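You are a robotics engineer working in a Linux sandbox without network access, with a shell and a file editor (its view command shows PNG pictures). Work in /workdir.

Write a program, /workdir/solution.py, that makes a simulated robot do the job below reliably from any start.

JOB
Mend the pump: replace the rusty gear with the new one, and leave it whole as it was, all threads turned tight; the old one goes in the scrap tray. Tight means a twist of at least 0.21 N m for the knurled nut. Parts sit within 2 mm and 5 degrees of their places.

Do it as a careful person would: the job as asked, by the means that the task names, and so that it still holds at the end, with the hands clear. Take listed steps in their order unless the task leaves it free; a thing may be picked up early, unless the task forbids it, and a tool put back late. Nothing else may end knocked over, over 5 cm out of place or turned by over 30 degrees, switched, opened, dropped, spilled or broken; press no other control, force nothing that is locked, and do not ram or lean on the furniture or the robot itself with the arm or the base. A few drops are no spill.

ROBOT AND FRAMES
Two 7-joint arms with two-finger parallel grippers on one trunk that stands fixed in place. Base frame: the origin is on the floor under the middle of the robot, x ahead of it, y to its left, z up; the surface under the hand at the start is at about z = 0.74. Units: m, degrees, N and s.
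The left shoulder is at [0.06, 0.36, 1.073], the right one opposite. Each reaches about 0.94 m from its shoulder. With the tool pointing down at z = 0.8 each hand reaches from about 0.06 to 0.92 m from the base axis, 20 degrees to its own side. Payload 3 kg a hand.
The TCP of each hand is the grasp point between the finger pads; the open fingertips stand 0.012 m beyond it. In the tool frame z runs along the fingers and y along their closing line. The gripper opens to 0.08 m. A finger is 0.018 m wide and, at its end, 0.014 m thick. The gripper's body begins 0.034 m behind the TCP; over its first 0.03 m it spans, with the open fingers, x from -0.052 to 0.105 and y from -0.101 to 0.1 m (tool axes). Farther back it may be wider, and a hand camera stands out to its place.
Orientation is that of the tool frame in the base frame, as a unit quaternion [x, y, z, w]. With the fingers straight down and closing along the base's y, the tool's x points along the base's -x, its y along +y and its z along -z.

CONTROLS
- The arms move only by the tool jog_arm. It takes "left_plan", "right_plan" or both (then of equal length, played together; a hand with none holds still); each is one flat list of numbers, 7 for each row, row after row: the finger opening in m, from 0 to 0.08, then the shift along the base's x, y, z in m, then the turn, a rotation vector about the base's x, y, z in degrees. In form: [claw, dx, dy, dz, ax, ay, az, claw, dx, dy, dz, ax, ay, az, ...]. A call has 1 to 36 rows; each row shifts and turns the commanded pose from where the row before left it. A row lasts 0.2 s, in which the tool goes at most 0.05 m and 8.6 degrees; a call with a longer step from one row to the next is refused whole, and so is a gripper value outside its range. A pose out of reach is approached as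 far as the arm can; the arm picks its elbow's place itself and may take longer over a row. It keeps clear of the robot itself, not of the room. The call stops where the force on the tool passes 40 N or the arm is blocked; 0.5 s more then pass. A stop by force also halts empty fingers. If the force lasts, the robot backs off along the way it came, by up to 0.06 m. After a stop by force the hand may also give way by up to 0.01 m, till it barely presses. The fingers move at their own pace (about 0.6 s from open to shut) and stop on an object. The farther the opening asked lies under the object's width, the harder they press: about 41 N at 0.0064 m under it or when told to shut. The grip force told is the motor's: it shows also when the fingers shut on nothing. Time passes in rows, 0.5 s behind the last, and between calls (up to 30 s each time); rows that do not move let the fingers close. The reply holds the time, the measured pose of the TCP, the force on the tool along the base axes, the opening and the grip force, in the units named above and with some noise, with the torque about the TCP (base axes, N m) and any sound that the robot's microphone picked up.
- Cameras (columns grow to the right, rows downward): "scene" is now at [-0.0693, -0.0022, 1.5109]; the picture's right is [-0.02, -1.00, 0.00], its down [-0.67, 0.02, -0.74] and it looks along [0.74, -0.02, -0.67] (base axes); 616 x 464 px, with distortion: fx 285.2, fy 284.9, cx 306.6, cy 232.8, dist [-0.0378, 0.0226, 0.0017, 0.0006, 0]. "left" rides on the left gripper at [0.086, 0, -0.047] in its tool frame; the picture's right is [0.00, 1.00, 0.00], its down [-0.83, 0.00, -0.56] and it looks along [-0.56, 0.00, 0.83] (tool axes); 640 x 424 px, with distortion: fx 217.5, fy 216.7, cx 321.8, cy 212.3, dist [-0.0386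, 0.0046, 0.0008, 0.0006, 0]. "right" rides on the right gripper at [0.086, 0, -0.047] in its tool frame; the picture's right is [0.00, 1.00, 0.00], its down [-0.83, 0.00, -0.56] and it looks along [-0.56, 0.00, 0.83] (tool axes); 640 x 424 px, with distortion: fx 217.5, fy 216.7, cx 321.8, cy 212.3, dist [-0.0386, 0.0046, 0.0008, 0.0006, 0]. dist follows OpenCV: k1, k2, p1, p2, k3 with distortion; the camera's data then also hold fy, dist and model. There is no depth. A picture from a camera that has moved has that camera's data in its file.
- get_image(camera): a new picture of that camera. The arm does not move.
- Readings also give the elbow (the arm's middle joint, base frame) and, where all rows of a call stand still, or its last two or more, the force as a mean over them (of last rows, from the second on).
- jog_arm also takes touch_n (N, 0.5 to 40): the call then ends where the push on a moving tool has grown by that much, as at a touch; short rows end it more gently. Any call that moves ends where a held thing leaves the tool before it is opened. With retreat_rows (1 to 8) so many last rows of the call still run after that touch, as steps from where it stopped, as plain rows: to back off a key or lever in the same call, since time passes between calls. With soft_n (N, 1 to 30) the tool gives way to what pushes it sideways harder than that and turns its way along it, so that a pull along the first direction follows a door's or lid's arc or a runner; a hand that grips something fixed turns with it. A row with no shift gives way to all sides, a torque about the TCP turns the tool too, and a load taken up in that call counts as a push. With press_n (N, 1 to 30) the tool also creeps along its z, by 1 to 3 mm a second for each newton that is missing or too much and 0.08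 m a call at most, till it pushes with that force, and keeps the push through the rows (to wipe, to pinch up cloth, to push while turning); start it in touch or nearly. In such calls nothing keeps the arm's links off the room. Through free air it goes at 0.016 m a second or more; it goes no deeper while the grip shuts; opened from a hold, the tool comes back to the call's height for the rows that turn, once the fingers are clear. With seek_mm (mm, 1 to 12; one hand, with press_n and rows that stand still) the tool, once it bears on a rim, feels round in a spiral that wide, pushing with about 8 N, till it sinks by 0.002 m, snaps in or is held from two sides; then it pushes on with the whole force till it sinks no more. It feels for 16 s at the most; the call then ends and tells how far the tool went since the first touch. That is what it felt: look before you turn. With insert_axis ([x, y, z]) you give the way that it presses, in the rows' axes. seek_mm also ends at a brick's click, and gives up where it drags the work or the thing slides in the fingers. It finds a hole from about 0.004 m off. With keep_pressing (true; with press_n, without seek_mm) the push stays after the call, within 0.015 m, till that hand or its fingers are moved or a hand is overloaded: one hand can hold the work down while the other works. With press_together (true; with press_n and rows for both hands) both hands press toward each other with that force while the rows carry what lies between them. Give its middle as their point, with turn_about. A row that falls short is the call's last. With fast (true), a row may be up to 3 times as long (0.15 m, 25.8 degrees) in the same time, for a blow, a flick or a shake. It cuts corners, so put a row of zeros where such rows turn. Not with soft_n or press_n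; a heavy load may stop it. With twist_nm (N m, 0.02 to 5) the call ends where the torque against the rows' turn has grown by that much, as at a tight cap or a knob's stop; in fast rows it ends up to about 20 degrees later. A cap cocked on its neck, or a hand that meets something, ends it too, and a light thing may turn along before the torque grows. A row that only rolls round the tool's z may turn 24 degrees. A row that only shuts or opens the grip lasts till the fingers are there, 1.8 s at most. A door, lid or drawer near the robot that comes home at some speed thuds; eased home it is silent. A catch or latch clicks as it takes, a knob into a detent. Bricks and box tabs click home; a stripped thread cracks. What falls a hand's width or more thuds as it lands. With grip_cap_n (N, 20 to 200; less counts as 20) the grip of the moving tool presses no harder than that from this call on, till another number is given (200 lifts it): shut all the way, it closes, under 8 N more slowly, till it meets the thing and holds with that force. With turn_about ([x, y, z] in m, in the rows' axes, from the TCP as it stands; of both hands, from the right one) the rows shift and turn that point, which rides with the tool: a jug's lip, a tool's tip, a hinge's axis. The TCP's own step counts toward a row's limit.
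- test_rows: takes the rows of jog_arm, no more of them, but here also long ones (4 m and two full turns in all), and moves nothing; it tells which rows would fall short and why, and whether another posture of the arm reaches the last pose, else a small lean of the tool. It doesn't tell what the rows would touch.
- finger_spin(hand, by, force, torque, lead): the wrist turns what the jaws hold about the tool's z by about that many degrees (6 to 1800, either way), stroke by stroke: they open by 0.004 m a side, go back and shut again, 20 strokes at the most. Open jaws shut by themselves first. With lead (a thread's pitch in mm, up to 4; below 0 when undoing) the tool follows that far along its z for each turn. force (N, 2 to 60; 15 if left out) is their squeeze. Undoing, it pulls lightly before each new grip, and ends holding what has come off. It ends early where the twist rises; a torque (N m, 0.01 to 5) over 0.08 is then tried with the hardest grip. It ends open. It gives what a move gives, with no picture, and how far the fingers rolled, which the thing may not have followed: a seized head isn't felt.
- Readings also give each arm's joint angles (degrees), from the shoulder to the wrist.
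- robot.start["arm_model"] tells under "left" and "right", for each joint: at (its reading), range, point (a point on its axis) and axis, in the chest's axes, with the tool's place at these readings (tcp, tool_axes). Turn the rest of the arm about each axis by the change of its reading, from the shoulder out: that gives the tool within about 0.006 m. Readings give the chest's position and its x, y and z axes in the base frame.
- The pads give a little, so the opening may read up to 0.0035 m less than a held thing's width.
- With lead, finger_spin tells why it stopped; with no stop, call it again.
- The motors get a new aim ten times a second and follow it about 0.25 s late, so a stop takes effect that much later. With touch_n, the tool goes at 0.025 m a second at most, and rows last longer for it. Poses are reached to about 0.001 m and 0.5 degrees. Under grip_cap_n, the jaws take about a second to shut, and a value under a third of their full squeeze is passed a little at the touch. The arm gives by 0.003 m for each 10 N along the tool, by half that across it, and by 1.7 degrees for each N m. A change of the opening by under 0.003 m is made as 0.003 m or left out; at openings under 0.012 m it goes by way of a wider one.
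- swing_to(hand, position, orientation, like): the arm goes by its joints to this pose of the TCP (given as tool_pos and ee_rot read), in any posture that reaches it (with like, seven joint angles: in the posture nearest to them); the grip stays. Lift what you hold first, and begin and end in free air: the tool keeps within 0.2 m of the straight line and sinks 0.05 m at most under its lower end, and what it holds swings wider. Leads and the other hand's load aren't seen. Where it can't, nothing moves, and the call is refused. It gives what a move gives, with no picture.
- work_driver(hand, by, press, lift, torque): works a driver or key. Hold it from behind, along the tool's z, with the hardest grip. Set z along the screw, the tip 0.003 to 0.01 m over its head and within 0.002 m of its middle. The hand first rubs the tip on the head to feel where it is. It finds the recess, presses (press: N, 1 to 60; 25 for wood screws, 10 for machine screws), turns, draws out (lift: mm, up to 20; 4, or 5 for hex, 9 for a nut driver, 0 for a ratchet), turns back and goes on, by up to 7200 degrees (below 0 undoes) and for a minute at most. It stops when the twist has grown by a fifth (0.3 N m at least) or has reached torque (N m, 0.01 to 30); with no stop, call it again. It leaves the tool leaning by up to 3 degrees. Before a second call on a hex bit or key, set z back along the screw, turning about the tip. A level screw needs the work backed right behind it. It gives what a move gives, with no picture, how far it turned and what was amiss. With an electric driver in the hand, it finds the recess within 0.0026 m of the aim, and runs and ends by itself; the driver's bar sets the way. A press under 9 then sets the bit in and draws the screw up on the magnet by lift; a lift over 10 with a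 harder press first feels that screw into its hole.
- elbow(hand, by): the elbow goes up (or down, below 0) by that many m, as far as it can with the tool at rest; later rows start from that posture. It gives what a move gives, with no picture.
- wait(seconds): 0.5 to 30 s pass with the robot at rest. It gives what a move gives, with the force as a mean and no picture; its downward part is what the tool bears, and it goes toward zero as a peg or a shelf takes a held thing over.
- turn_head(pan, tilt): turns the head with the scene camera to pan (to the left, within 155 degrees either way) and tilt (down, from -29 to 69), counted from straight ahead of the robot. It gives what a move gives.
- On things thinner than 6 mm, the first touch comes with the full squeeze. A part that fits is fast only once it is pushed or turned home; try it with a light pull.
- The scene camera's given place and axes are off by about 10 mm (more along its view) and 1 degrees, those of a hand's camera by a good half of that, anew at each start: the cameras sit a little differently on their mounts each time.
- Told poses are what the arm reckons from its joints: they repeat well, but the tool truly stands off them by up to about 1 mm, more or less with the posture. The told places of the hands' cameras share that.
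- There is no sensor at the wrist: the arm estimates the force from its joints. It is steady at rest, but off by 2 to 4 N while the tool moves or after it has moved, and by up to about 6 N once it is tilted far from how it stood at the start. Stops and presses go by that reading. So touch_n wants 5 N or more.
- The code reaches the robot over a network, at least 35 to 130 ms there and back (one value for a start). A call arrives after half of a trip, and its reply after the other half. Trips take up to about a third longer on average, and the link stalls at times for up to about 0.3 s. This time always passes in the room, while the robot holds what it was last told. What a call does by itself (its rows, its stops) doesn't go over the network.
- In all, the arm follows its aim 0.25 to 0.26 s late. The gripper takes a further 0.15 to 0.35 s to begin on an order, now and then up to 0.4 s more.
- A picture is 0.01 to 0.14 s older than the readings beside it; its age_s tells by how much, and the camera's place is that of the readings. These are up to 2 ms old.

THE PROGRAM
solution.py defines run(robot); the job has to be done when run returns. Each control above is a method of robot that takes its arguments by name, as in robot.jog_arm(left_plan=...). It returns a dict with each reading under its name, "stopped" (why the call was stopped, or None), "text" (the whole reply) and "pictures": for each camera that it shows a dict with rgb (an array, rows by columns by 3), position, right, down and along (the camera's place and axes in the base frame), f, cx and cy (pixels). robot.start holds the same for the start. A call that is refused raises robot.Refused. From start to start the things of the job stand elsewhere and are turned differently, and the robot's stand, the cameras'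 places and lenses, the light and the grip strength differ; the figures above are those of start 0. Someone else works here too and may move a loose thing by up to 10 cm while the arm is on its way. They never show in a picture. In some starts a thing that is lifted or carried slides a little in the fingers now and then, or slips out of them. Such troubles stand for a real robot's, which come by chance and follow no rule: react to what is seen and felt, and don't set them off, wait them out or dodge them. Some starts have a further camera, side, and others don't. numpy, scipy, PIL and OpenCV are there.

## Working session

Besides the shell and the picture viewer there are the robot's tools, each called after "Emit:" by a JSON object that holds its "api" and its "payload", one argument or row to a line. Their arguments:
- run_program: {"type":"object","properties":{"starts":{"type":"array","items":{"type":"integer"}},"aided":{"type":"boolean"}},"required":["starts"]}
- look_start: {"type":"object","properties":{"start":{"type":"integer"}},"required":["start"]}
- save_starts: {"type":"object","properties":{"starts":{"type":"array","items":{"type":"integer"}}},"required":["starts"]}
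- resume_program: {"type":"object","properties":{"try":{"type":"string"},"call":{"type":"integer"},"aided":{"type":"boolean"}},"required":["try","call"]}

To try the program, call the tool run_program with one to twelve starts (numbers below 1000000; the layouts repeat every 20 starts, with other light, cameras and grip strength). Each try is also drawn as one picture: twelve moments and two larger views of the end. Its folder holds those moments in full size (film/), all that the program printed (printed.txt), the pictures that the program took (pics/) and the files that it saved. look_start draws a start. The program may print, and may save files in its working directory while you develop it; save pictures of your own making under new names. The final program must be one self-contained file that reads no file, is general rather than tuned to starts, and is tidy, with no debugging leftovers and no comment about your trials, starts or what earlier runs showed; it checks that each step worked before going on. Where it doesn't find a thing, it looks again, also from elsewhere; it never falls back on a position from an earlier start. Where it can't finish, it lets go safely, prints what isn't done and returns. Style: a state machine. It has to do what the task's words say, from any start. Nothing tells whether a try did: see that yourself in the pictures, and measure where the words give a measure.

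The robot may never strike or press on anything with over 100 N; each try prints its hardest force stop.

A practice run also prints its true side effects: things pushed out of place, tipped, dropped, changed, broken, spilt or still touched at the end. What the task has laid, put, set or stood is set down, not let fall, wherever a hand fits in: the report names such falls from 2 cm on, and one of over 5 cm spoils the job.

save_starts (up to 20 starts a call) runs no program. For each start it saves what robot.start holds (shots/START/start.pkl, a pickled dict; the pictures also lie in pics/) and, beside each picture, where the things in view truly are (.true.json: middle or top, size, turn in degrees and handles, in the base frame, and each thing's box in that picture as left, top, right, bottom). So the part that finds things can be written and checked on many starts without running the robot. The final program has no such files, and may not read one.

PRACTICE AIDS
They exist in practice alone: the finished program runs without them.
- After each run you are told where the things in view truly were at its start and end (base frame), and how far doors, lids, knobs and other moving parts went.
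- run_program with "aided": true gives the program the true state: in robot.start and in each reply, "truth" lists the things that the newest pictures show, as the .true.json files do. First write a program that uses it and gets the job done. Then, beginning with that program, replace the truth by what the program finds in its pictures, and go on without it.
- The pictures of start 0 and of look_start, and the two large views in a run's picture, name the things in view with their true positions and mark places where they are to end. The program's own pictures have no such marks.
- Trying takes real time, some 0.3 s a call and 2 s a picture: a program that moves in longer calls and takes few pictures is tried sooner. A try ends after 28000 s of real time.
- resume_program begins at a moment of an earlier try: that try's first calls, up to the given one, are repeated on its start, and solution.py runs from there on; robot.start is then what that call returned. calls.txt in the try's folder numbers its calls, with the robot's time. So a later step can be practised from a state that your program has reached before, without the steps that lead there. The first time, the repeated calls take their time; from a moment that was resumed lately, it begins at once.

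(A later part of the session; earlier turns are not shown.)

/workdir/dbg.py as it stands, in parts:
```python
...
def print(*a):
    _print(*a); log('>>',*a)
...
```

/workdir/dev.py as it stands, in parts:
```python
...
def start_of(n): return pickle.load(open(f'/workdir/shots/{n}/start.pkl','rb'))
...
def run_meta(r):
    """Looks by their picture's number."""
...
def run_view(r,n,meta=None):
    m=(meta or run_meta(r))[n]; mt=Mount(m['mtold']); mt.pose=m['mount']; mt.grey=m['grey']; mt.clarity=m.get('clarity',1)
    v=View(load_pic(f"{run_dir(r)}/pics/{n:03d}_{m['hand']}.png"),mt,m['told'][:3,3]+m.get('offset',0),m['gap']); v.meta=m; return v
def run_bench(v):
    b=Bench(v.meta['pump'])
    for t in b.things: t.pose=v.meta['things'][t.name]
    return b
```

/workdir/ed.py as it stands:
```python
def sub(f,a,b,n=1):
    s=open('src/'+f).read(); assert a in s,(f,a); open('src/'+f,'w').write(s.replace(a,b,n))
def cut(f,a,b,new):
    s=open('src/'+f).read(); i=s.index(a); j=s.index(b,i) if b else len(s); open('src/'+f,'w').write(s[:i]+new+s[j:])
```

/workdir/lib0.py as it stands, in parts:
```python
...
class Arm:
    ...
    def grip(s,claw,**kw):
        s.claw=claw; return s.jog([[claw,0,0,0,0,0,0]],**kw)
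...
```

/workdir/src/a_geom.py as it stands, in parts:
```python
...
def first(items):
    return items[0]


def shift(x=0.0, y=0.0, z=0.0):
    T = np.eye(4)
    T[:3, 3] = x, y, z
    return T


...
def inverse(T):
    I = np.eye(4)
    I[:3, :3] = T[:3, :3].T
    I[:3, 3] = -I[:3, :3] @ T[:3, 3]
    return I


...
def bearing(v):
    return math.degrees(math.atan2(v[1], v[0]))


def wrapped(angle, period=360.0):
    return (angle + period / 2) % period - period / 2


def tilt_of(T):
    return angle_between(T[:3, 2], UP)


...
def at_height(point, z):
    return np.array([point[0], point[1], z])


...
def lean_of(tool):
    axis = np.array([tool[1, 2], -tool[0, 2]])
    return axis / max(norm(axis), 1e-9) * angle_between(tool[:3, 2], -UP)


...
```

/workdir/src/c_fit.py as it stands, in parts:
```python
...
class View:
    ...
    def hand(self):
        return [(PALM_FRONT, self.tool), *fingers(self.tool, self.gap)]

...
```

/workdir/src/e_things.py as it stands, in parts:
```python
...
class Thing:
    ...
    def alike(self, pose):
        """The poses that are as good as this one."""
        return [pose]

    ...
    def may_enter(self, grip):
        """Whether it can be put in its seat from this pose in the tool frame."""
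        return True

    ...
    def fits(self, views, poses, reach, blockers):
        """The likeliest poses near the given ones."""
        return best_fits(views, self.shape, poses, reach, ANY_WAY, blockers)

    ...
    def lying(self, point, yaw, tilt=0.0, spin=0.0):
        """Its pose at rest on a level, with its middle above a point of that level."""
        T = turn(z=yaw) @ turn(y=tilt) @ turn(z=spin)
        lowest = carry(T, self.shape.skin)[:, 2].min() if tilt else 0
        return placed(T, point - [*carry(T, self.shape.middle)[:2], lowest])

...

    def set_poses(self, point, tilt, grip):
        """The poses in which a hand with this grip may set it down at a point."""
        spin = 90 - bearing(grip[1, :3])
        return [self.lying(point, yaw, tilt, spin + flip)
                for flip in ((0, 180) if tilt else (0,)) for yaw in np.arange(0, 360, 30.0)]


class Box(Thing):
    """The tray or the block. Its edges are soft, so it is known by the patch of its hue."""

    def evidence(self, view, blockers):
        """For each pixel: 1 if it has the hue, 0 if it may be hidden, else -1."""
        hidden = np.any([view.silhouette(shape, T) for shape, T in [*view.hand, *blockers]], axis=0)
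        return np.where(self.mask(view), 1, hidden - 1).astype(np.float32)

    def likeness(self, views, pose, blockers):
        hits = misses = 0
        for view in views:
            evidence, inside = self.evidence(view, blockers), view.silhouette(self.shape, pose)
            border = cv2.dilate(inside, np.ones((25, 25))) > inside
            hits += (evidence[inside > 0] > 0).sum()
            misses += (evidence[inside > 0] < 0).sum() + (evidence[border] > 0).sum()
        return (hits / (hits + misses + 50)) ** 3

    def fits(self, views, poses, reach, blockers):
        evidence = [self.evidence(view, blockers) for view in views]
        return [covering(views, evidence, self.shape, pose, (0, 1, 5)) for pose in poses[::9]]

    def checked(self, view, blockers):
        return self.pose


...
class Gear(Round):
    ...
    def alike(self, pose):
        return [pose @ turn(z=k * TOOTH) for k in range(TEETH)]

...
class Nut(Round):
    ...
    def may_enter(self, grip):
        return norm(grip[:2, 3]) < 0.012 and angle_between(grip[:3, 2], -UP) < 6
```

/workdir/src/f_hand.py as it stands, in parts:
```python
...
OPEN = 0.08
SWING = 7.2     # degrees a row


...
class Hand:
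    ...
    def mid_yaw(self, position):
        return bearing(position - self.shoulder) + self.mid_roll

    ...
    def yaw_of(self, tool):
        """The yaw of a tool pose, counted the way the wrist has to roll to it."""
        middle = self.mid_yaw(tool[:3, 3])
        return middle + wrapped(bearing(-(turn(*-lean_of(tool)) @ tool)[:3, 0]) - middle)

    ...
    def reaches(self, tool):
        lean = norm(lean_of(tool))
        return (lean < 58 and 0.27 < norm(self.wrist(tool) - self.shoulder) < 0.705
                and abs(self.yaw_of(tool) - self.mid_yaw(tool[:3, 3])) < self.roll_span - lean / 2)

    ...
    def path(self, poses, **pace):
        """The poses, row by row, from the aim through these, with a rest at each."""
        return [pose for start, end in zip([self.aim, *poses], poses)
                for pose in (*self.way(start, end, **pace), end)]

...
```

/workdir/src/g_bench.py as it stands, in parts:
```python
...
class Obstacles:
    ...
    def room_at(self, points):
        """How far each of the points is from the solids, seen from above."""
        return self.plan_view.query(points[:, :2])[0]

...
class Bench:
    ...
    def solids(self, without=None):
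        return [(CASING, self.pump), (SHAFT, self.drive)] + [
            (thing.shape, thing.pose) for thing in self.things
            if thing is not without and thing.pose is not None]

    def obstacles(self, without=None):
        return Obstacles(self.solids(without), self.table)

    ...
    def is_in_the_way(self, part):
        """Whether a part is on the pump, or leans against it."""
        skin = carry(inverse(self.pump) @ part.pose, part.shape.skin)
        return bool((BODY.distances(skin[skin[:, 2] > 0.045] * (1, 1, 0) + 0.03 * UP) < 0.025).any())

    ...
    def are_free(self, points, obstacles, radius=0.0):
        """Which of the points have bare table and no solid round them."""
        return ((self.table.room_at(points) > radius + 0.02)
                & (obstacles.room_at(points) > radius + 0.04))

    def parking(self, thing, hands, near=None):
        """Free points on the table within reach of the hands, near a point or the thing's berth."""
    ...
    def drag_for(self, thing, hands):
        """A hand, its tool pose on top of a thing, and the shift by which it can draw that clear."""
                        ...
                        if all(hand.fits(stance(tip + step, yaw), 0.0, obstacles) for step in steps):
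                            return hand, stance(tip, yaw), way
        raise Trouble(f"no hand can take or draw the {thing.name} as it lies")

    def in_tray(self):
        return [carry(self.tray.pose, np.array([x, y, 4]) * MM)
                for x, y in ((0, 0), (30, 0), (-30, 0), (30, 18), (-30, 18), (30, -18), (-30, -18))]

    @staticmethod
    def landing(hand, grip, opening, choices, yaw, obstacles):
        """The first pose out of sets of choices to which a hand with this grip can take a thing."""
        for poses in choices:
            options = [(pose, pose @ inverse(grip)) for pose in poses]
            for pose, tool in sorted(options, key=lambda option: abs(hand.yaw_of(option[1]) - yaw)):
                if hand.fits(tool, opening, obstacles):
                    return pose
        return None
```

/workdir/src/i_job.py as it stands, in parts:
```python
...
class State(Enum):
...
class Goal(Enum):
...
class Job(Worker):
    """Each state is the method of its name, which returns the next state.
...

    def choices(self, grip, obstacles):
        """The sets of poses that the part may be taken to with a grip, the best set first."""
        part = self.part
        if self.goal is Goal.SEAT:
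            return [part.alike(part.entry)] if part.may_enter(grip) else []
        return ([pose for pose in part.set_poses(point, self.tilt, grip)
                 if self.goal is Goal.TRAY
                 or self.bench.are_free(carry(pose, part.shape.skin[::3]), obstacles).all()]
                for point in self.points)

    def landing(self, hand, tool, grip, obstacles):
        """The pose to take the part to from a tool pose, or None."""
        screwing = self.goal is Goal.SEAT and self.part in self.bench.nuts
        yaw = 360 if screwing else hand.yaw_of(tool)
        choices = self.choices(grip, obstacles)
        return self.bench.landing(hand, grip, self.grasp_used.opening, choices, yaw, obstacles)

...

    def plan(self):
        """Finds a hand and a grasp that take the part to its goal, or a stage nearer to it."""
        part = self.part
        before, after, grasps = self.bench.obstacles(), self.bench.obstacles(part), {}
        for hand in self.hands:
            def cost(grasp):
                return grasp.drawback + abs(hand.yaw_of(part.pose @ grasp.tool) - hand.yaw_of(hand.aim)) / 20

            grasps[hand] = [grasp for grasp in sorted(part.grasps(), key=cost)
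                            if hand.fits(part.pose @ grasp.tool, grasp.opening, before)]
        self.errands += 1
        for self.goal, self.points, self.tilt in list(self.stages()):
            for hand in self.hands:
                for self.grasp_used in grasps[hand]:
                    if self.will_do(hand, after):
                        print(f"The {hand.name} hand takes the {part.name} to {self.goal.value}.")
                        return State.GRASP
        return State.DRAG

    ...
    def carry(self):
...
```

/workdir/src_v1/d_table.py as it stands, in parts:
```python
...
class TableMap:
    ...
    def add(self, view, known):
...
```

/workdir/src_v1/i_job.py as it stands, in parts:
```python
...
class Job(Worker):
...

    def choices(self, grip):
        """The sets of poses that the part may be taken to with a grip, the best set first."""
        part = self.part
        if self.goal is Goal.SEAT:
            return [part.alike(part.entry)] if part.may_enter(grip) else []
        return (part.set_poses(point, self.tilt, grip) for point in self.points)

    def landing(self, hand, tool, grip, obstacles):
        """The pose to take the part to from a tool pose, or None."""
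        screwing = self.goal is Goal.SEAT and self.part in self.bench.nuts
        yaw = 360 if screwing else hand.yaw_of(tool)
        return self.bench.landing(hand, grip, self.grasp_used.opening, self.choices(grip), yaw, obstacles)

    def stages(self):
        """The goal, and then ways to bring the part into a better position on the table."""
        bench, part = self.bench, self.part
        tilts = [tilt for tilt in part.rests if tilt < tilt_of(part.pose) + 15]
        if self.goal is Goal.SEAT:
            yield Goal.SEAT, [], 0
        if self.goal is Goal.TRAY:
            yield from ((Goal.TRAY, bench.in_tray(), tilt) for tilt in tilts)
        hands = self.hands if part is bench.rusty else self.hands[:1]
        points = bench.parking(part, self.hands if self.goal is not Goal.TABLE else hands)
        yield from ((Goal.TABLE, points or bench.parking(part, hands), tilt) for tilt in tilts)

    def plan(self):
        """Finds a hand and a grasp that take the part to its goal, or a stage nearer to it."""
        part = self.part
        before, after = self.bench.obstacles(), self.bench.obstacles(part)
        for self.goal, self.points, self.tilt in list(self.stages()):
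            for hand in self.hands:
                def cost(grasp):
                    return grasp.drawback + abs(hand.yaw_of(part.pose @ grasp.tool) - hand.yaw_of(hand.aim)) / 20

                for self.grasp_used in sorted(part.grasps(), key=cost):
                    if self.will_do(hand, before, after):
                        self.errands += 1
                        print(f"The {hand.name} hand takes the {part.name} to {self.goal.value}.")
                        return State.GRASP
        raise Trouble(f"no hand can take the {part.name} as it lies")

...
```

```bash
cd /workdir; cat src/c_fit.py; cat t_load.py; cat lg.sh
```

```text
# ----------------------------------------------------------------------------
# Pictures, and fitting shapes to their edges
# ----------------------------------------------------------------------------

def camera_pose(picture):
    T = shift(*picture["position"])
    axes = np.c_[picture["right"], picture["down"], picture["along"]]
    T[:3, :3] = Rotation.from_matrix(axes).as_matrix()
    return T


class Mount:
    """A hand's camera: its pose in the tool frame, the table's hue in it, and how clear it is."""

    def __init__(self, told):
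        self.told, self.pose = told, told
        self.grey, self.clarity = np.zeros(2), 1.0


class View:
    """A picture of a hand camera, with the hand's pose and opening."""

    def __init__(self, picture, mount, position, gap):
        self.mount, self.gap = mount, gap
        self.tool = placed(camera_pose(picture) @ inverse(mount.told), position)
        self.focal = np.array([picture["f"], picture.get("fy", picture["f"])])
        self.centre = np.array([picture["cx"], picture["cy"]])
        self.dist = np.array(picture.get("dist", np.zeros(5)), float)
        self.rgb = np.asarray(picture["rgb"], np.float32)
        self.size = np.array(self.rgb.shape[1::-1])
        smooth = cv2.GaussianBlur(self.rgb, (0, 0), 0.7) / np.median(self.rgb)
        gx, gy = (cv2.Scharr(smooth, cv2.CV_32F, *d, scale=1 / 32) for d in ((1, 0), (0, 1)))
        self.tensor = np.dstack([(gx * gx - gy * gy).mean(2), (2 * gx * gy).mean(2)])
        self.clear_edge = 0.015 + 2.0 * math.sqrt(np.median(norm(self.tensor, axis=2)))

    @property
    def camera(self):
        return self.tool @ self.mount.pose

    @property
    def hand(self):
        return [(PALM_FRONT, self.tool), *fingers(self.tool, self.gap)]

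    @cached_property
    def crests(self):
        """For edges of eight directions: how much more a pixel is on one than its neighbours."""
        maps = []
        for a in np.arange(8) * np.pi / 4:
            square = np.maximum(self.tensor @ np.float32([math.cos(a), math.sin(a)]), 0)
            edge = square / (square + self.clear_edge ** 2)
            maps.append(cv2.GaussianBlur(edge, (0, 0), 0.6) - cv2.GaussianBlur(edge, (0, 0), 3.5))
        return np.pad(np.array(maps), ((0, 0), (1, 1), (1, 1)))

    @cached_property
    def raw_hue(self):
        """Redness and blueness, as logarithms."""
        r, g, b = np.log(cv2.GaussianBlur(self.rgb, (0, 0), 1.3) + 4).transpose(2, 0, 1)
        return np.dstack([r - g, b - g])

    def hue_within(self, hue, tolerance):
        return norm(self.raw_hue - self.mount.grey - hue, axis=2) < tolerance

    @cached_property
    def bare(self):
        """The pixels that show the bare table: wide, even stretches of its hue."""
        light = np.log(cv2.GaussianBlur(self.rgb.mean(2), (0, 0), 1.3) + 4)
        even = np.hypot(*np.gradient(light)) < 0.022
        even = ndimage.binary_opening(even & self.hue_within((0, 0), 0.04), iterations=2)
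        labels = ndimage.label(even)[0]
        return even & (np.bincount(labels.ravel()) > 2500)[labels]

    def project(self, points):
        """The pixels of points that are given in the camera's frame."""
        p = np.clip(points[..., :2] / np.maximum(points[..., 2:], 1e-3), -2.5, 2.5)
        k1, k2, p1, p2, k3 = self.dist
        x, y = p[..., 0], p[..., 1]
        r2 = x * x + y * y
        scale = 1 + r2 * (k1 + r2 * (k2 + r2 * k3))
        return np.stack([x * scale + 2 * p1 * x * y + p2 * (r2 + 2 * x * x),
                         y * scale + 2 * p2 * x * y + p1 * (r2 + 2 * y * y)],
                        -1) * self.focal + self.centre

    def pixels(self, points):
        return self.project(carry(inverse(self.camera), points))

    def on_level(self, pixel, z):
        """Where the ray through a pixel meets the level z."""
        K = np.diag([*self.focal, 1.0])
        K[:2, 2] = self.centre
        ray = self.camera[:3, :3] @ [*cv2.undistortPoints(np.array(pixel, float), K, self.dist).flat, 1]
        return self.camera[:3, 3] + ray * (z - self.camera[2, 3]) / min(ray[2], -1e-3)

    def inside(self, pixels, border=4):
        return ((pixels > border) & (pixels < self.size - 1 - border)).all(-1)

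    def sees(self, points, blockers=()):
        """Which of the points lie in the picture, not behind a blocker."""
        seen = self.inside(self.pixels(points))
        for shape, T in blockers:
            back = inverse(T)
            seen[seen] = ~shape.hides(carry(back, points[seen]), carry(back, self.camera[:3, 3]))
        return seen

    def silhouette(self, shape, pose):
        """A mask of the pixels within a shape's convex outline."""
        outline = cv2.convexHull((self.pixels(carry(pose, shape.corners)) * 8).astype(np.int32))
        return cv2.fillConvexPoly(np.zeros(self.size[::-1], np.uint8), outline, 1, shift=3)

    def contrast(self, pixels, normals):
        """The picture's slope at pixels[i, j] across an edge with the normal normals[i]."""
        a, b = cv2.remap(self.tensor, pixels.astype(np.float32), None, cv2.INTER_CUBIC).T
        nx, ny = normals.T
        across = (a * (nx * nx - ny * ny) + b * 2 * nx * ny).T
        return np.sqrt(np.maximum(across, 0)) / self.clear_edge


class Trace:
    """The edge points of a shape that should show in a view, as they lie in the picture."""

    def __init__(self, view, shape, pose, blockers=()):
        to_camera = inverse(view.camera) @ pose
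        shown = shape.edges_from(inverse(to_camera)[:3, 3])
        shown = shown[view.sees(carry(pose, shape.points[shown]), blockers)]
        self.view, self.points = view, shape.points[shown]
        self.pixels = view.project(carry(to_camera, self.points))
        steps = view.project(carry(to_camera, self.points + 0.1 * shape.tangents[shown]))
        steps = (steps - self.pixels) * 10
        length = norm(steps, axis=1) + 1e-9
        self.normals = np.c_[steps[:, 1], -steps[:, 0]] / length[:, None]
        self.weights = np.minimum(length, 3.0)

    def profile(self, offsets):
        if not len(self.points):
            return np.zeros((0, len(offsets)))
        return self.view.contrast(
            self.pixels[:, None] + offsets[:, None] * self.normals[:, None], self.normals)

    def snap(self, reach):
        """The nearest clear edge to each point within reach (pixels), and how sure it is."""
        offsets = np.arange(-reach - 1, reach + 1.01, 0.5)
        slope = self.profile(offsets)
        left, middle, right = slope[:, :-2], slope[:, 1:-1], slope[:, 2:]
        merit = ((middle >= left) & (middle > right)) * middle / (middle + 1.5)
        merit = merit * np.exp(-0.5 * (offsets[1:-1] / reach) ** 2)
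        best = np.arange(len(slope)), merit.argmax(1)
        a, b, c = left[best], middle[best], right[best]
        offset = offsets[1:-1][best[1]] + 0.25 * (a - c) / np.minimum(a - 2 * b + c, -1e-6)
        sureness = (merit[best] > 0) * b * b / (b * b + 1)
        return self.pixels + np.clip(offset, -9, 9)[:, None] * self.normals, sureness

    def slid(self, shifts):
        """How well the edges fall on the picture's after each of the shifts (pixels)."""
        every = 1 + len(self.points) // 250
        x, y = (self.pixels[::every, None] + shifts + 1.5).astype(np.int32).transpose(2, 0, 1)
        nx, ny = self.normals[::every].T
        direction = np.round(np.arctan2(ny, nx) * 8 / np.pi).astype(int)[:, None] % 8
        width, height = self.view.size
        found = self.view.crests[direction, y.clip(0, height + 1), x.clip(0, width + 1)]
        return every * self.weights[::every] @ found


def fit(scene, x, spread, reaches=(5, 3, 2, 1.5)):
    """Refines x so that the edges of scene(x) fall on the pictures' edges.

    scene(x) lists (view, shape, pose, blockers); spread is how far each of x may be off.
    """
    x, spread = np.array(x, float), np.array(spread, float)
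    start = x.copy()
    for reach in reaches:
        traces = [Trace(*item) for item in scene(x)]
        snaps = [trace.snap(reach) for trace in traces]
        weights = np.concatenate([t.weights * s[1] for t, s in zip(traces, snaps)]) / 3

        def misses(at):
            return np.concatenate([
                ((view.project(carry(inverse(view.camera) @ pose, trace.points)) - snap[0])
                 * trace.normals).sum(1)
                for (view, _, pose, _), trace, snap in zip(scene(at), traces, snaps)])

        miss = misses(x)
        slopes = np.array([(misses(x + 1e-3 * step) - miss) * 1e3 for step in np.diag(spread)]).T
        step = np.zeros(len(x))
        for _ in range(5):
            w = weights / (1 + ((miss + slopes @ step) / (0.35 * reach)) ** 2) ** 2
            step = -np.linalg.solve(slopes.T * w @ slopes + np.eye(len(x)),
                                    slopes.T * w @ miss + (x - start) / spread)
        x = x + step * spread
    scene(x)
    return x


def refined(views, shape, pose, spread, blockers=(), pivot=None):
    """The pose fitted to the views; spread is along and about the pivot's axes."""
    if pivot is None:
        pivot = shift(*carry(pose, shape.middle))
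    local = inverse(pivot) @ pose

    def moved(x):
        return pivot @ nudged(np.eye(4), x) @ local

    return moved(fit(lambda x: [(view, shape, moved(x), [*view.hand, *blockers]) for view in views],
                     np.zeros(6), spread, (4, 3, 2, 1.5)))


def agreement(views, shape, pose, blockers=()):
    """How well the views bear a shape's edges out: about 0 by chance, 1 at best."""
    traces = [Trace(view, shape, pose, [*view.hand, *blockers]) for view in views]
    length = sum(trace.weights.sum() * trace.view.mount.clarity for trace in traces)
    return sum(trace.slid(np.zeros((1, 2)))[0] for trace in traces) / (0.45 * length + 10)


def search(views, shape, poses, reach, axes=np.eye(3)[:2], blockers=()):
    """Slides each pose along two axes, by up to reach. Returns the poses, the likeliest first."""
    blockers = [[*view.hand, *blockers] for view in views]
    middle = carry(poses[0], shape.middle)
    slopes = [(view.pixels(middle + 1e-3 * axes) - view.pixels(middle)) * 1e3 for view in views]
    step = 1.3 / max(norm(slope, axis=1).max() for slope in slopes)
    grid = np.mgrid[-reach:reach:step, -reach:reach:step].reshape(2, -1).T
    grid = grid[norm(grid, axis=1) < reach]
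    found = []
    for pose in poses:
        scores = sum(Trace(view, shape, pose, hiding).slid(grid @ slope)
                     for view, slope, hiding in zip(views, slopes, blockers))
        found.append((scores.max(), shift(*grid[scores.argmax()] @ axes) @ pose))
    return sorted(found, key=first, reverse=True)


def best_fits(views, shape, poses, reach, spread, blockers=(), count=6):
    """The likeliest poses near the given ones, each unlike the others, fitted to the views."""
    leaders = []
    for _, pose in search(views, shape, poses, reach, blockers=blockers):
        if len(leaders) < count and all(twist_between(pose, other) > 28 for other in leaders):
            leaders.append(pose)
    return [refined(views, shape, pose, spread, blockers) for pose in leaders]


def covering(views, evidence, shape, pose, freedom):
    """Moves a shape to where its silhouettes cover most of the evidence.

    `freedom` lists the ways in which it may move: 0 to 2 along the axes, 3 to 5 about them.
    """
    ways = np.diag([MM, MM, MM, 1, 1, 1])[list(freedom)]

    def loss(x):
        return -sum(cv2.sumElems(cv2.copyTo(weights, view.silhouette(shape, nudged(pose, x @ ways))))[0]
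                    for view, weights in zip(views, evidence))

    x = np.zeros(len(ways))
    for size in (20, 8):
        simplex = x + size * np.eye(len(x) + 1, len(x), -1)
        x = minimize(loss, x, method="Nelder-Mead",
                     options=dict(initial_simplex=simplex, xatol=0.4, fatol=20, maxfev=400)).x
    return nudged(pose, x @ ways)


def pads_in(view):
    """The scene of a view's own finger pads."""
    return [(view, shape, view.tool @ shift(y=side * view.gap / 2), ())
            for side, shape in PAD_EDGES.items()]


def mount_by_pads(view):
    """Moves the view's camera mount to where the open fingers show."""
    mount, pixels = view.mount, np.mgrid[-45:46, -45:46].reshape(2, -1).T
    found = []
    for farther in np.arange(0.84, 1.17, 0.02):
        mount.pose = placed(mount.told, farther * mount.told[:3, 3])
        scores = sum(Trace(*item).slid(pixels) for item in pads_in(view))
        depth = inverse(mount.pose)[2, 3]
        found.append((scores.max(), mount.pose @ shift(*-pixels[scores.argmax()] / view.focal * depth)))
    start = max(found, key=first)[1]

    def scene(x):
        mount.pose = nudged(start, x)
        return pads_in(view)

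    fit(scene, np.zeros(6), [0.005] * 3 + [0.4] * 3, (4, 3, 2, 1.5))
from dev import *
np.set_printoptions(precision=1,suppress=True,linewidth=190)
KEY={'cover':'pump cover'}
def loads(pats):
  for pat in pats:
    for d in sorted(glob.glob(f'runs/{pat}*')):
        r=os.path.basename(d); M=run_meta(r); prev=None
        for n,m in M.items():
            first=not prev; prev=m['load']
            if not m['load'] or not m['truth']: continue
            v=run_view(r,n,M); b=run_bench(v); th=[t for t in b.things if t.name==m['load']][0]; th.pose=v.tool@m['grip']
            e=b.error_in(v); v.tool=shift(*e)@v.tool
            c=[t for t in m['truth'] if t['name']==KEY.get(th.name,'knurled nut' if 'nut' in th.name else th.name) and 'centre' in t]
            if not c: continue
            t=min(c,key=lambda t:norm(np.array(t['centre'])-th.middle))
            true_pump=np.round(b.pump[:3,3],2)
            yield r,n,first,e.any(),v,b,th,m['grip'],np.array(t['centre'])+b.pump[:3,3]-true_pump,t
if __name__=='__main__':
  rows={}
  for r,n,first,anch,v,b,th,grip,c,t in loads(sys.argv[1:]):
    if not(first and anch): continue
    def err(p): return v.tool[:3,:3].T@(c-carry(p,th.shape.middle))*1e3
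    bl=b.solids(th); p0=v.tool@grip; p1,l=b.in_fingers(th,v,grip)
    mid=carry(p0,th.shape.middle); ray=mid-v.camera[:3,3]; ray/=norm(ray); y=v.tool[:3,1]-ray*(ray@v.tool[:3,1]); y/=norm(y)
    P=shift(*v.tool[:3,3]); P[:3,:3]=np.c_[np.cross(y,ray),y,ray]
    ps=search([v],th.shape,[p0],0.002,P[:3,:2].T,bl)[0][1]
    p2=refined([v],th.shape,ps,(MM,0.5*MM,1e-5,0.05,0.05,0.05),bl,P)
    if norm(err(p0))>3.5: print('slid',r,n,th.name,err(p0),err(p1),round(l,2),t['tilt']); continue
    rows.setdefault(th.name.split()[-1],[]).append(np.r_[err(p0),err(p1),err(p2)])
  np.set_printoptions(precision=2)
  for k,x in rows.items(): x=np.array(x); print(k,len(x),'mean',x.mean(0),'\n     sd',x.std(0))
  print(np.round(np.array(rows['gear']),1))
#!/bin/bash
# lg.sh run pattern n [all]
f=$(ls -d runs/$1*|head -1)/log.txt
awk -v p="$2" '$0~p{f=1} f' $f | if [ -z "$4" ]; then grep -v ' jog \| pic '; else grep -v ' pic '; fi | sed 's/real.*call/call/; s/the force on the tool changed by as much.*/TOUCH/; s/stopped in row/row/; s/(right hand): //; s/  */ /g' | cut -c1-220 | head -$3
```

```bash
cd /workdir; cat > t_plan.py <<'P'
from dev import *
np.set_printoptions(precision=1,suppress=True,linewidth=190)
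class Fake:
    Refused=KeyError
    def __init__(s,n): s.start=start_of(n)
    def get_image(s,camera): return {'pictures':{camera:s.start['pictures'][camera]}}
    def test_rows(s,**k): return {'text':'ok'}
def job_of(r,n):
    J=Job(Fake(0)); M=run_meta(r); ks=sorted(M)
    b=run_bench(run_view(r,n,M))
    for k in ks[:14]:
        if M[k]['pump'] is not None: b.table.add(run_view(r,k,M),run_bench(run_view(r,k,M)).solids())
    J.bench=b; J.hands.sort(key=lambda h:norm(b.pump[:3,3]-h.shoulder)+0.04*(h.name=='left')); J.take_over=lambda h:setattr(J,'hand',h)
    J.surveyed=True
    return J,M
def chain(J,part,goal,most=7):
    out=[]
    for _ in range(most):
        J.part,J.goal=part,goal; t=time.time(); s=J.plan()
        if s is State.DRAG:
            try: h,tool,way=J.bench.drag_for(part,J.hands)
            except Trouble as e: out.append('STUCK'); break
            part.pose=shift(*way)@part.pose; out.append(f'drag{way*1e3}'); continue
        g=inverse(J.grasp_used.tool); L=J.landing(J.hand,part.pose@J.grasp_used.tool,g,J.bench.obstacles(part)); part.pose=L
        if tilt_of(L)>100 and tilt_of(L)<120 and part in J.bench.nuts: part.pose=part.lying(at_height(part.middle,J.bench.table.z),bearing(L[:3,2]),73)
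        out.append(f'{J.hand.name[0]}:{J.goal.name}{J.tilt}({time.time()-t:.0f}s)')
        if J.goal is goal: break
    else: out.append('LOOP')
    return out
if __name__=='__main__':
    import builtins; P=builtins.print
    import dev; dev.print=lambda *a:None
    rng=np.random.default_rng(int(sys.argv[2]))
    r=sys.argv[1]; M=run_meta(r)
    # a moment with all parked and the rusty gear in the tray
    n=[k for k in M if M[k]['load']=='new gear'][0]; n=max(k for k in M if k<n)
    J,M=job_of(r,n); b=J.bench; P(n,b.pump[:3,3]*1e3,[b.is_in_the_way(p) for p in b.parts])
    for part,tilts in ((b.nuts[0],(73,180,90)),(b.new,(43,90,127,180)),(b.rusty,(90,127,180)),(b.cover,(0,180))):
        keep=part.pose
        for tilt in tilts:
            for _ in range(3):
                while True:
                    pose=part.lying(b.pump[:3,3]+[rng.uniform(-.2,.12),rng.uniform(-.25,.25),0],rng.uniform(0,360),tilt)
                    if b.obstacles(part).room_at(carry(pose,part.shape.skin)).min()>0.002: break
                part.pose=pose; at=(part.middle-b.pump[:3,3])[:2]*1e3
                P(part.name,tilt,at,*chain(J,part,Goal.TRAY if part is b.rusty else Goal.SEAT),flush=True)
        part.pose=keep
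P
ls runs | tail -14; timeout 560 python3 t_plan.py 020_start8 1
```

```text
018_start3
018_start7
019_start0
019_start1
019_start13
019_start2
020_start0
020_start10
020_start11
020_start13
020_start17
020_start6
020_start7
020_start8
304 [ 630.6 -200.9  739.8] [False, False, False, False, False, False]
far nut 73 [-36.2 225.2] drag[-40.   -1.8  -0. ] l:TABLE0(1s) r:SEAT0(1s)
far nut 73 [103.6 -94.1] drag[ 47.4 -64.5  -0. ] r:TABLE0(0s) r:SEAT0(1s)
far nut 73 [-94.5 144.2] drag[38.8  9.9 -0. ] l:TABLE0(1s) r:SEAT0(1s)
far nut 180 [ -54.9 -183. ] r:TABLE112(49s) r:TABLE73(1s) r:TABLE73(1s) r:TABLE73(1s) r:TABLE73(1s) r:TABLE73(1s) r:TABLE73(1s) LOOP
far nut 180 [-110.3   -7.4] r:TABLE112(52s) r:TABLE73(1s) r:TABLE73(1s) r:TABLE73(1s) r:TABLE73(1s) r:TABLE73(1s) r:TABLE73(1s) LOOP
far nut 180 [107.7 112.4] r:TABLE112(40s) r:TABLE73(1s) r:TABLE73(1s) r:TABLE73(1s) r:TABLE73(1s) r:TABLE73(1s) r:TABLE73(2s) LOOP
far nut 90 [-111.4 -169.7] r:TABLE73(1s) r:TABLE73(1s) r:TABLE0(1s) r:SEAT0(1s)
far nut 90 [ -34.9 -192.1] r:TABLE73(1s) r:TABLE0(0s) r:SEAT0(1s)
far nut 90 [-187.3   14.3] r:TABLE73(1s) r:TABLE0(0s) r:SEAT0(1s)
new gear 43 [  51.9 -154.2] r:SEAT0(0s)
new gear 43 [ 75.6 188.3] r:SEAT0(0s)
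new gear 43 [-112.3 -246.5] r:TABLE0(0s) r:SEAT0(1s)
new gear 90 [ 30.4 167.8] r:TABLE43(2s) r:TABLE43(2s) r:SEAT0(1s)
new gear 90 [ 108.4 -174.7] r:TABLE43(2s) r:TABLE0(1s) r:SEAT0(1s)
new gear 90 [ 86.3 -38.6] r:TABLE90(1s) r:TABLE43(4s) r:TABLE43(2s) r:SEAT0(1s)
new gear 127 [ 64.6 192.8] drag[-75.3 -26.9  -0. ] r:TABLE43(3s) r:TABLE43(2s) r:SEAT0(1s)
new gear 127 [  21.2 -160.7] r:TABLE90(6s) r:TABLE43(4s) r:TABLE43(2s) r:SEAT0(1s)
new gear 127 [77.5 66.1] drag[39.9  2.  -0. ] r:TABLE90(3s) r:TABLE43(4s) r:TABLE43(1s) r:SEAT0(0s)
new gear 180 [-90.6  21.8] r:TABLE90(71s) r:TABLE43(6s) r:SEAT0(1s)
new gear 180 [ 118.8 -128.4] r:TABLE90(65s) r:TABLE90(5s) r:TABLE0(1s) r:SEAT0(1s)
new gear 180 [-12.3 169.8] r:TABLE90(116s) r:TABLE90(5s) r:TABLE0(2s) r:SEAT0(1s)
rusty gear 90 [-83.2 -25.8] drag[ 2.5 80.  -0. ] r:TRAY0(0s)
rusty gear 90 [110.9 137.3] r:TRAY43(0s)
rusty gear 90 [ -43.7 -143.6] r:TRAY43(0s)
rusty gear 127 [-38.1 142.5] l:TRAY43(1s)
rusty gear 127 [-135.6  244.1] l:TRAY43(1s)
rusty gear 127 [-84.9  70.8] r:TRAY90(1s)
rusty gear 180 [-77.9   1.9] r:TRAY127(8s)
rusty gear 180 [-42.1 235.8] r:TRAY90(11s)
rusty gear 180 [ 119.7 -118.9] r:TRAY90(8s)
cover 0 [-159.2 -138.7] r:SEAT0(0s)
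cover 0 [-175.9  231.4] r:SEAT0(0s)
cover 0 [-189.2 -156.6] r:SEAT0(0s)
cover 180 [ -17.4 -170.7] drag[-76.1  24.8  -0. ] drag[-38.   12.4  -0. ] drag[-35.1 -19.2  -0. ] drag[-12.2  38.1  -0. ] drag[-35.5  18.3  -0. ] drag[ 35.5 -18.3  -0. ] drag[-35.5  18.3  -0. ] LOOP/workdir/src/g_bench.py:291: RuntimeWarning: invalid value encountered in divide
  for way in [way * np.clip(norm(way), 0.04, 0.08) / norm(way) for way in ways]:
Traceback (most recent call last):
  File "/workdir/t_plan.py", line 46, in <module>
    P(part.name,tilt,at,*chain(J,part,Goal.TRAY if part is b.rusty else Goal.SEAT),flush=True)
                         ~~~~~^^^^^^^^^^^^^^^^^^^^^^^^^^^^^^^^^^^^^^^^^^^^^^^^^^^^
  File "/workdir/t_plan.py", line 21, in chain
    try: h,tool,way=J.bench.drag_for(part,J.hands)
                    ~~~~~~~~~~~~~~~~^^^^^^^^^^^^^^
  File "/workdir/src/g_bench.py", line 293, in drag_for
    if all(obstacles.room_at(skin + step).min() >= least_room for step in steps):
       ~~~^^^^^^^^^^^^^^^^^^^^^^^^^^^^^^^^^^^^^^^^^^^^^^^^^^^^^^^^^^^^^^^^^^^^^^
  File "/workdir/src/g_bench.py", line 293, in <genexpr>
    if all(obstacles.room_at(skin + step).min() >= least_room for step in steps):
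           ~~~~~~~~~~~~~~~~~^^^^^^^^^^^^^
  File "/workdir/src/g_bench.py", line 78, in room_at
    return self.plan_view.query(points[:, :2])[0]
           ~~~~~~~~~~~~~~~~~~~~^^^^^^^^^^^^^^^
  File "scipy/spatial/_ckdtree.pyx", line 794, in scipy.spatial._ckdtree.cKDTree.query
ValueError: 'x' must be finite, check for nan or inf values
```

```bash
cd /workdir; cat > /tmp/t2.py <<'P'
import sys; sys.path.insert(0,'/workdir'); sys.argv=['x']
from t_plan import *
import dev; dev.print=lambda *a:None
J,M=job_of('020_start8',304); b=J.bench; part=b.nuts[0]
pts=b.parking(part,J.hands)
for pt in pts[:3]:
  row=[]
  for yaw in range(0,360,30):
    part.pose=part.lying(pt,yaw,73); J.part,J.goal=part,Goal.SEAT; s=J.plan(); row.append(f'{yaw}:{J.hand.name[0]}{J.tilt if s is State.GRASP else "D"}')
  print(pt*1e3,*row,flush=True)
P
timeout 500 python3 /tmp/t2.py
```

```text
[398.6 -96.9 739.8] 0:r0 30:r0 60:l73 90:lD 120:lD 150:lD 180:lD 210:r73 240:r73 270:rD 300:rD 330:r0
[566.6 -48.9 739.8] 0:r73 30:r0 60:r0 90:r0 120:r0 150:r0 180:r0 210:r0 240:r73 270:r0 300:r73 330:r73
[602.6 -36.9 739.8] 0:r73 30:r0 60:l0 90:l0 120:r0 150:r0 180:r0 210:r73 240:r0 270:r73 300:r73 330:r73
```

```bash
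cd /workdir; cat > /tmp/e2.py <<'P'
from ed import *
cut('g_bench.py','''
    @staticmethod
    def landing(''',None,'')
cut('e_things.py','    def set_poses(','\n\nclass Box','''    def set_poses(self, tilt, grip):
        """The poses in which a hand with this grip may set it down, with its middle over the origin."""
        spin = 90 - bearing(grip[1, :3])
        return [self.lying(np.zeros(3), yaw, tilt, spin + flip)
                for flip in ((0, 180) if tilt else (0,)) for yaw in np.arange(0, 360, 30.0)]
''')
cut('i_job.py','    def choices(','    def plan(','''    def choices(self, grip):
        """The sets of poses that the part may be taken to with a grip, the best set first."""
        part = self.part
        if self.goal is Goal.SEAT:
            return [part.alike(part.entry)] if part.may_enter(grip) else []
        poses = [pose for pose in part.set_poses(self.tilt, grip)
                 if norm(lean_of(pose @ inverse(grip))) < MOST_LEAN]
        return ([shift(*point) @ pose for pose in poses] for point in self.points)

    def landing(self, hand, tool, grip, obstacles):
        """The pose to take the part to from a tool pose, or None."""
        part, parking = self.part, self.goal is Goal.TABLE

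        def drawback(pose):
            if parking and self.tilt:
                # A part that is left lying points the way from which it is best set upright.
                return abs(wrapped(bearing(pose[:3, 2]) - self.hands[0].mid_yaw(pose[:3, 3])))
            yaw = hand.yaw_of(pose @ inverse(grip))
            screwing = self.goal is Goal.SEAT and part in self.bench.nuts
            return -yaw if screwing else abs(yaw - hand.yaw_of(tool))

        for poses in self.choices(grip):
            for pose in sorted(poses, key=drawback):
                if hand.fits(pose @ inverse(grip), self.grasp_used.opening, obstacles):
                    if not parking or self.bench.are_free(carry(pose, part.shape.skin), obstacles).all():
                        return pose
        return None

    def stages(self, obstacles):
        """The goal, and then ways to bring the part into a better position on the table."""
        bench, part = self.bench, self.part
        tilt_now = tilt_of(part.pose)
        tilts = sorted(tilt for tilt in part.rests + part.steps if tilt < tilt_now + 15)
        if self.goal is Goal.SEAT:
            yield Goal.SEAT, [], 0
        if self.goal is Goal.TRAY:
            yield from ((Goal.TRAY, bench.in_tray(), tilt) for tilt in tilts)
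        points = [] if self.goal is Goal.TABLE else bench.parking(part, self.hands)
        points = points or bench.parking(part, self.hands[:1])
        for tilt in tilts:
            if tilt:
                points = sorted(points, key=lambda point: -min(obstacles.room_at(point[None])[0], 0.12))
            if tilt > tilt_now - 10:
                points = [point for point in points if norm((point - part.middle)[:2]) > 0.05]
            yield Goal.TABLE, points, tilt

''')
sub('i_job.py','list(self.stages())','list(self.stages(after))')
sub('f_hand.py','lean < 58 and','lean < MOST_LEAN and')
sub('f_hand.py','SWING = 7.2     # degrees a row','SWING = 7.2     # degrees a row\nMOST_LEAN = 58')
sub('g_bench.py','''        for way in [way * np.clip(norm(way), 0.04, 0.08) / norm(way) for way in ways]:''','''        for way in [way * min(1, 0.08 / norm(way)) for way in ways if norm(way) > 0.03]:''')
P
PYTHONPATH=. python3 /tmp/e2.py; ./build.sh dbg; sed -i 's/,(b.cover,(0,180)))/)/' t_plan.py; (timeout 560 python3 t_plan.py 020_start8 1 > /tmp/p1.txt 2>&1 &) ; timeout 550 python3 t_plan.py 020_start7 2 > /tmp/p2.txt 2>&1; sleep 5; cat /tmp/p1.txt /tmp/p2.txt
```

```text
2209 lines
304 [ 630.6 -200.9  739.8] [False, False, False, False, False, False]
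far nut 73 [-36.2 225.2] drag[-15.8 -37.2  -0. ] r:TABLE73(1s) r:TABLE73(0s) l:TABLE0(0s) r:SEAT0(1s)
far nut 73 [103.6 -94.1] drag[ 47.4 -64.5  -0. ] r:TABLE0(0s) r:SEAT0(2s)
far nut 73 [-94.5 144.2] drag[30.5  7.8 -0. ] l:TABLE0(1s) r:SEAT0(1s)
far nut 180 [ -54.9 -183. ] r:TABLE112(5s) r:TABLE73(0s) l:TABLE0(0s) r:SEAT0(1s)
far nut 180 [-110.3   -7.4] r:TABLE112(7s) r:TABLE73(0s) l:TABLE0(0s) r:SEAT0(1s)
far nut 180 [107.7 112.4] r:TABLE112(4s) r:TABLE73(0s) l:TABLE0(0s) r:SEAT0(1s)
far nut 90 [-111.4 -169.7] r:TABLE73(0s) r:TABLE73(0s) l:TABLE0(0s) r:SEAT0(1s)
far nut 90 [ -34.9 -192.1] r:TABLE73(0s) r:TABLE0(0s) r:SEAT0(2s)
far nut 90 [-187.3   14.3] r:TABLE73(0s) r:TABLE73(0s) l:TABLE0(0s) r:SEAT0(1s)
new gear 43 [  51.9 -154.2] r:SEAT0(1s)
new gear 43 [ 75.6 188.3] r:SEAT0(1s)
new gear 43 [-112.3 -246.5] r:TABLE0(0s) r:SEAT0(3s)
new gear 90 [ 30.4 167.8] r:TABLE43(1s) r:SEAT0(1s)
new gear 90 [ 108.4 -174.7] r:TABLE43(0s) r:SEAT0(0s)
new gear 90 [ 86.3 -38.6] r:TABLE90(0s) r:TABLE0(1s) r:SEAT0(2s)
new gear 127 [ 64.6 192.8] drag[-75.3 -26.9  -0. ] r:TABLE43(1s) r:SEAT0(0s)
new gear 127 [  21.2 -160.7] r:TABLE90(0s) l:TABLE0(1s) r:SEAT0(2s)
new gear 127 [77.5 66.1] drag[38.5  1.9 -0. ] r:TABLE90(1s) l:TABLE0(0s) r:SEAT0(2s)
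new gear 180 [-90.6  21.8] r:TABLE90(6s) r:TABLE43(1s) r:TABLE43(0s) r:SEAT0(0s)
new gear 180 [ 118.8 -128.4] r:TABLE90(2s) l:TABLE0(1s) r:SEAT0(1s)
new gear 180 [-12.3 169.8] r:TABLE90(8s) l:TABLE0(1s) r:SEAT0(2s)
rusty gear 90 [-83.2 -25.8] drag[ 2.5 80.  -0. ] r:TRAY0(1s)
rusty gear 90 [110.9 137.3] r:TRAY43(0s)
rusty gear 90 [ -43.7 -143.6] r:TRAY43(0s)
rusty gear 127 [-38.1 142.5] l:TRAY43(0s)
rusty gear 127 [-135.6  244.1] l:TRAY43(0s)
rusty gear 127 [-84.9  70.8] r:TRAY90(1s)
rusty gear 180 [-77.9   1.9] r:TRAY127(6s)
rusty gear 180 [-42.1 235.8] r:TRAY90(3s)
rusty gear 180 [ 119.7 -118.9] r:TRAY90(3s)
325 [729.7 -99.9 739.6] [False, False, False, False, False, False]
far nut 73 [-139.9 -222.4] r:TABLE0(0s) r:SEAT0(1s)
far nut 73 [ -74.7 -156.4] r:TABLE73(0s) r:TABLE0(0s) r:SEAT0(1s)
far nut 73 [-36.5 195.6] r:TABLE73(0s) r:TABLE0(0s) r:SEAT0(1s)
far nut 180 [-98.2 212.1] r:TABLE112(9s) r:TABLE0(0s) r:SEAT0(1s)
far nut 180 [-135.4  192.2] r:TABLE112(10s) r:TABLE73(0s) r:TABLE0(0s) r:SEAT0(1s)
far nut 180 [71.8 72.2] STUCK
far nut 90 [-59.8 196.1] r:TABLE73(0s) r:TABLE0(0s) r:SEAT0(1s)
far nut 90 [-91.5  11.4] drag[ 12.7 -79.   -0. ] drag[ 12.7 -79.   -0. ] r:TABLE73(0s) l:TABLE0(0s) r:SEAT0(1s)
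far nut 90 [-167.8 -230.7] r:TABLE73(0s) r:TABLE0(0s) r:SEAT0(1s)
new gear 43 [-53.9 198.9] r:SEAT0(0s)
new gear 43 [-76.8 236.8] r:SEAT0(1s)
new gear 43 [-37.9 232.4] l:TABLE0(1s) r:SEAT0(3s)
new gear 90 [-105.2  213.6] l:TABLE0(1s) r:SEAT0(3s)
new gear 90 [114.2 -27.1] STUCK
new gear 90 [ -32.5 -246.6] r:TABLE43(0s) r:TABLE0(1s) r:SEAT0(1s)
new gear 127 [-19.8 135.3] drag[-60.9  51.9  -0. ] r:TABLE90(1s) l:TABLE0(0s) r:SEAT0(1s)
new gear 127 [ 89.1 183.5] STUCK
new gear 127 [-183.1  238.3] r:TABLE90(0s) r:TABLE43(0s) r:SEAT0(0s)
new gear 180 [-76.6 -26.7] r:TABLE127(5s) r:TABLE90(1s) r:TABLE43(1s) r:SEAT0(1s)
new gear 180 [-70.1 237.2] r:TABLE90(6s) r:TABLE43(0s) r:SEAT0(0s)
new gear 180 [-199.   203.4] r:TABLE90(5s) r:TABLE43(0s) r:SEAT0(1s)
rusty gear 90 [-84.8  98.7] l:TRAY90(1s)
rusty gear 90 [ 21.7 195.7] l:TRAY43(0s)
rusty gear 90 [107.4 105.3] STUCK
rusty gear 127 [ 104.5 -173.2] STUCK
rusty gear 127 [ 35.8 191.1] drag[-78.4  16.1  -0. ] l:TRAY90(1s)
rusty gear 127 [  28.7 -131.3] r:TABLE127(0s) l:TRAY90(0s)
rusty gear 180 [-109.3   -6.3] l:TRAY127(9s)
rusty gear 180 [ -85.3 -206. ] r:TABLE90(16s) l:TRAY90(1s)
rusty gear 180 [   6.4 -140.5] r:TABLE90(5s) l:TRAY90(1s)
```

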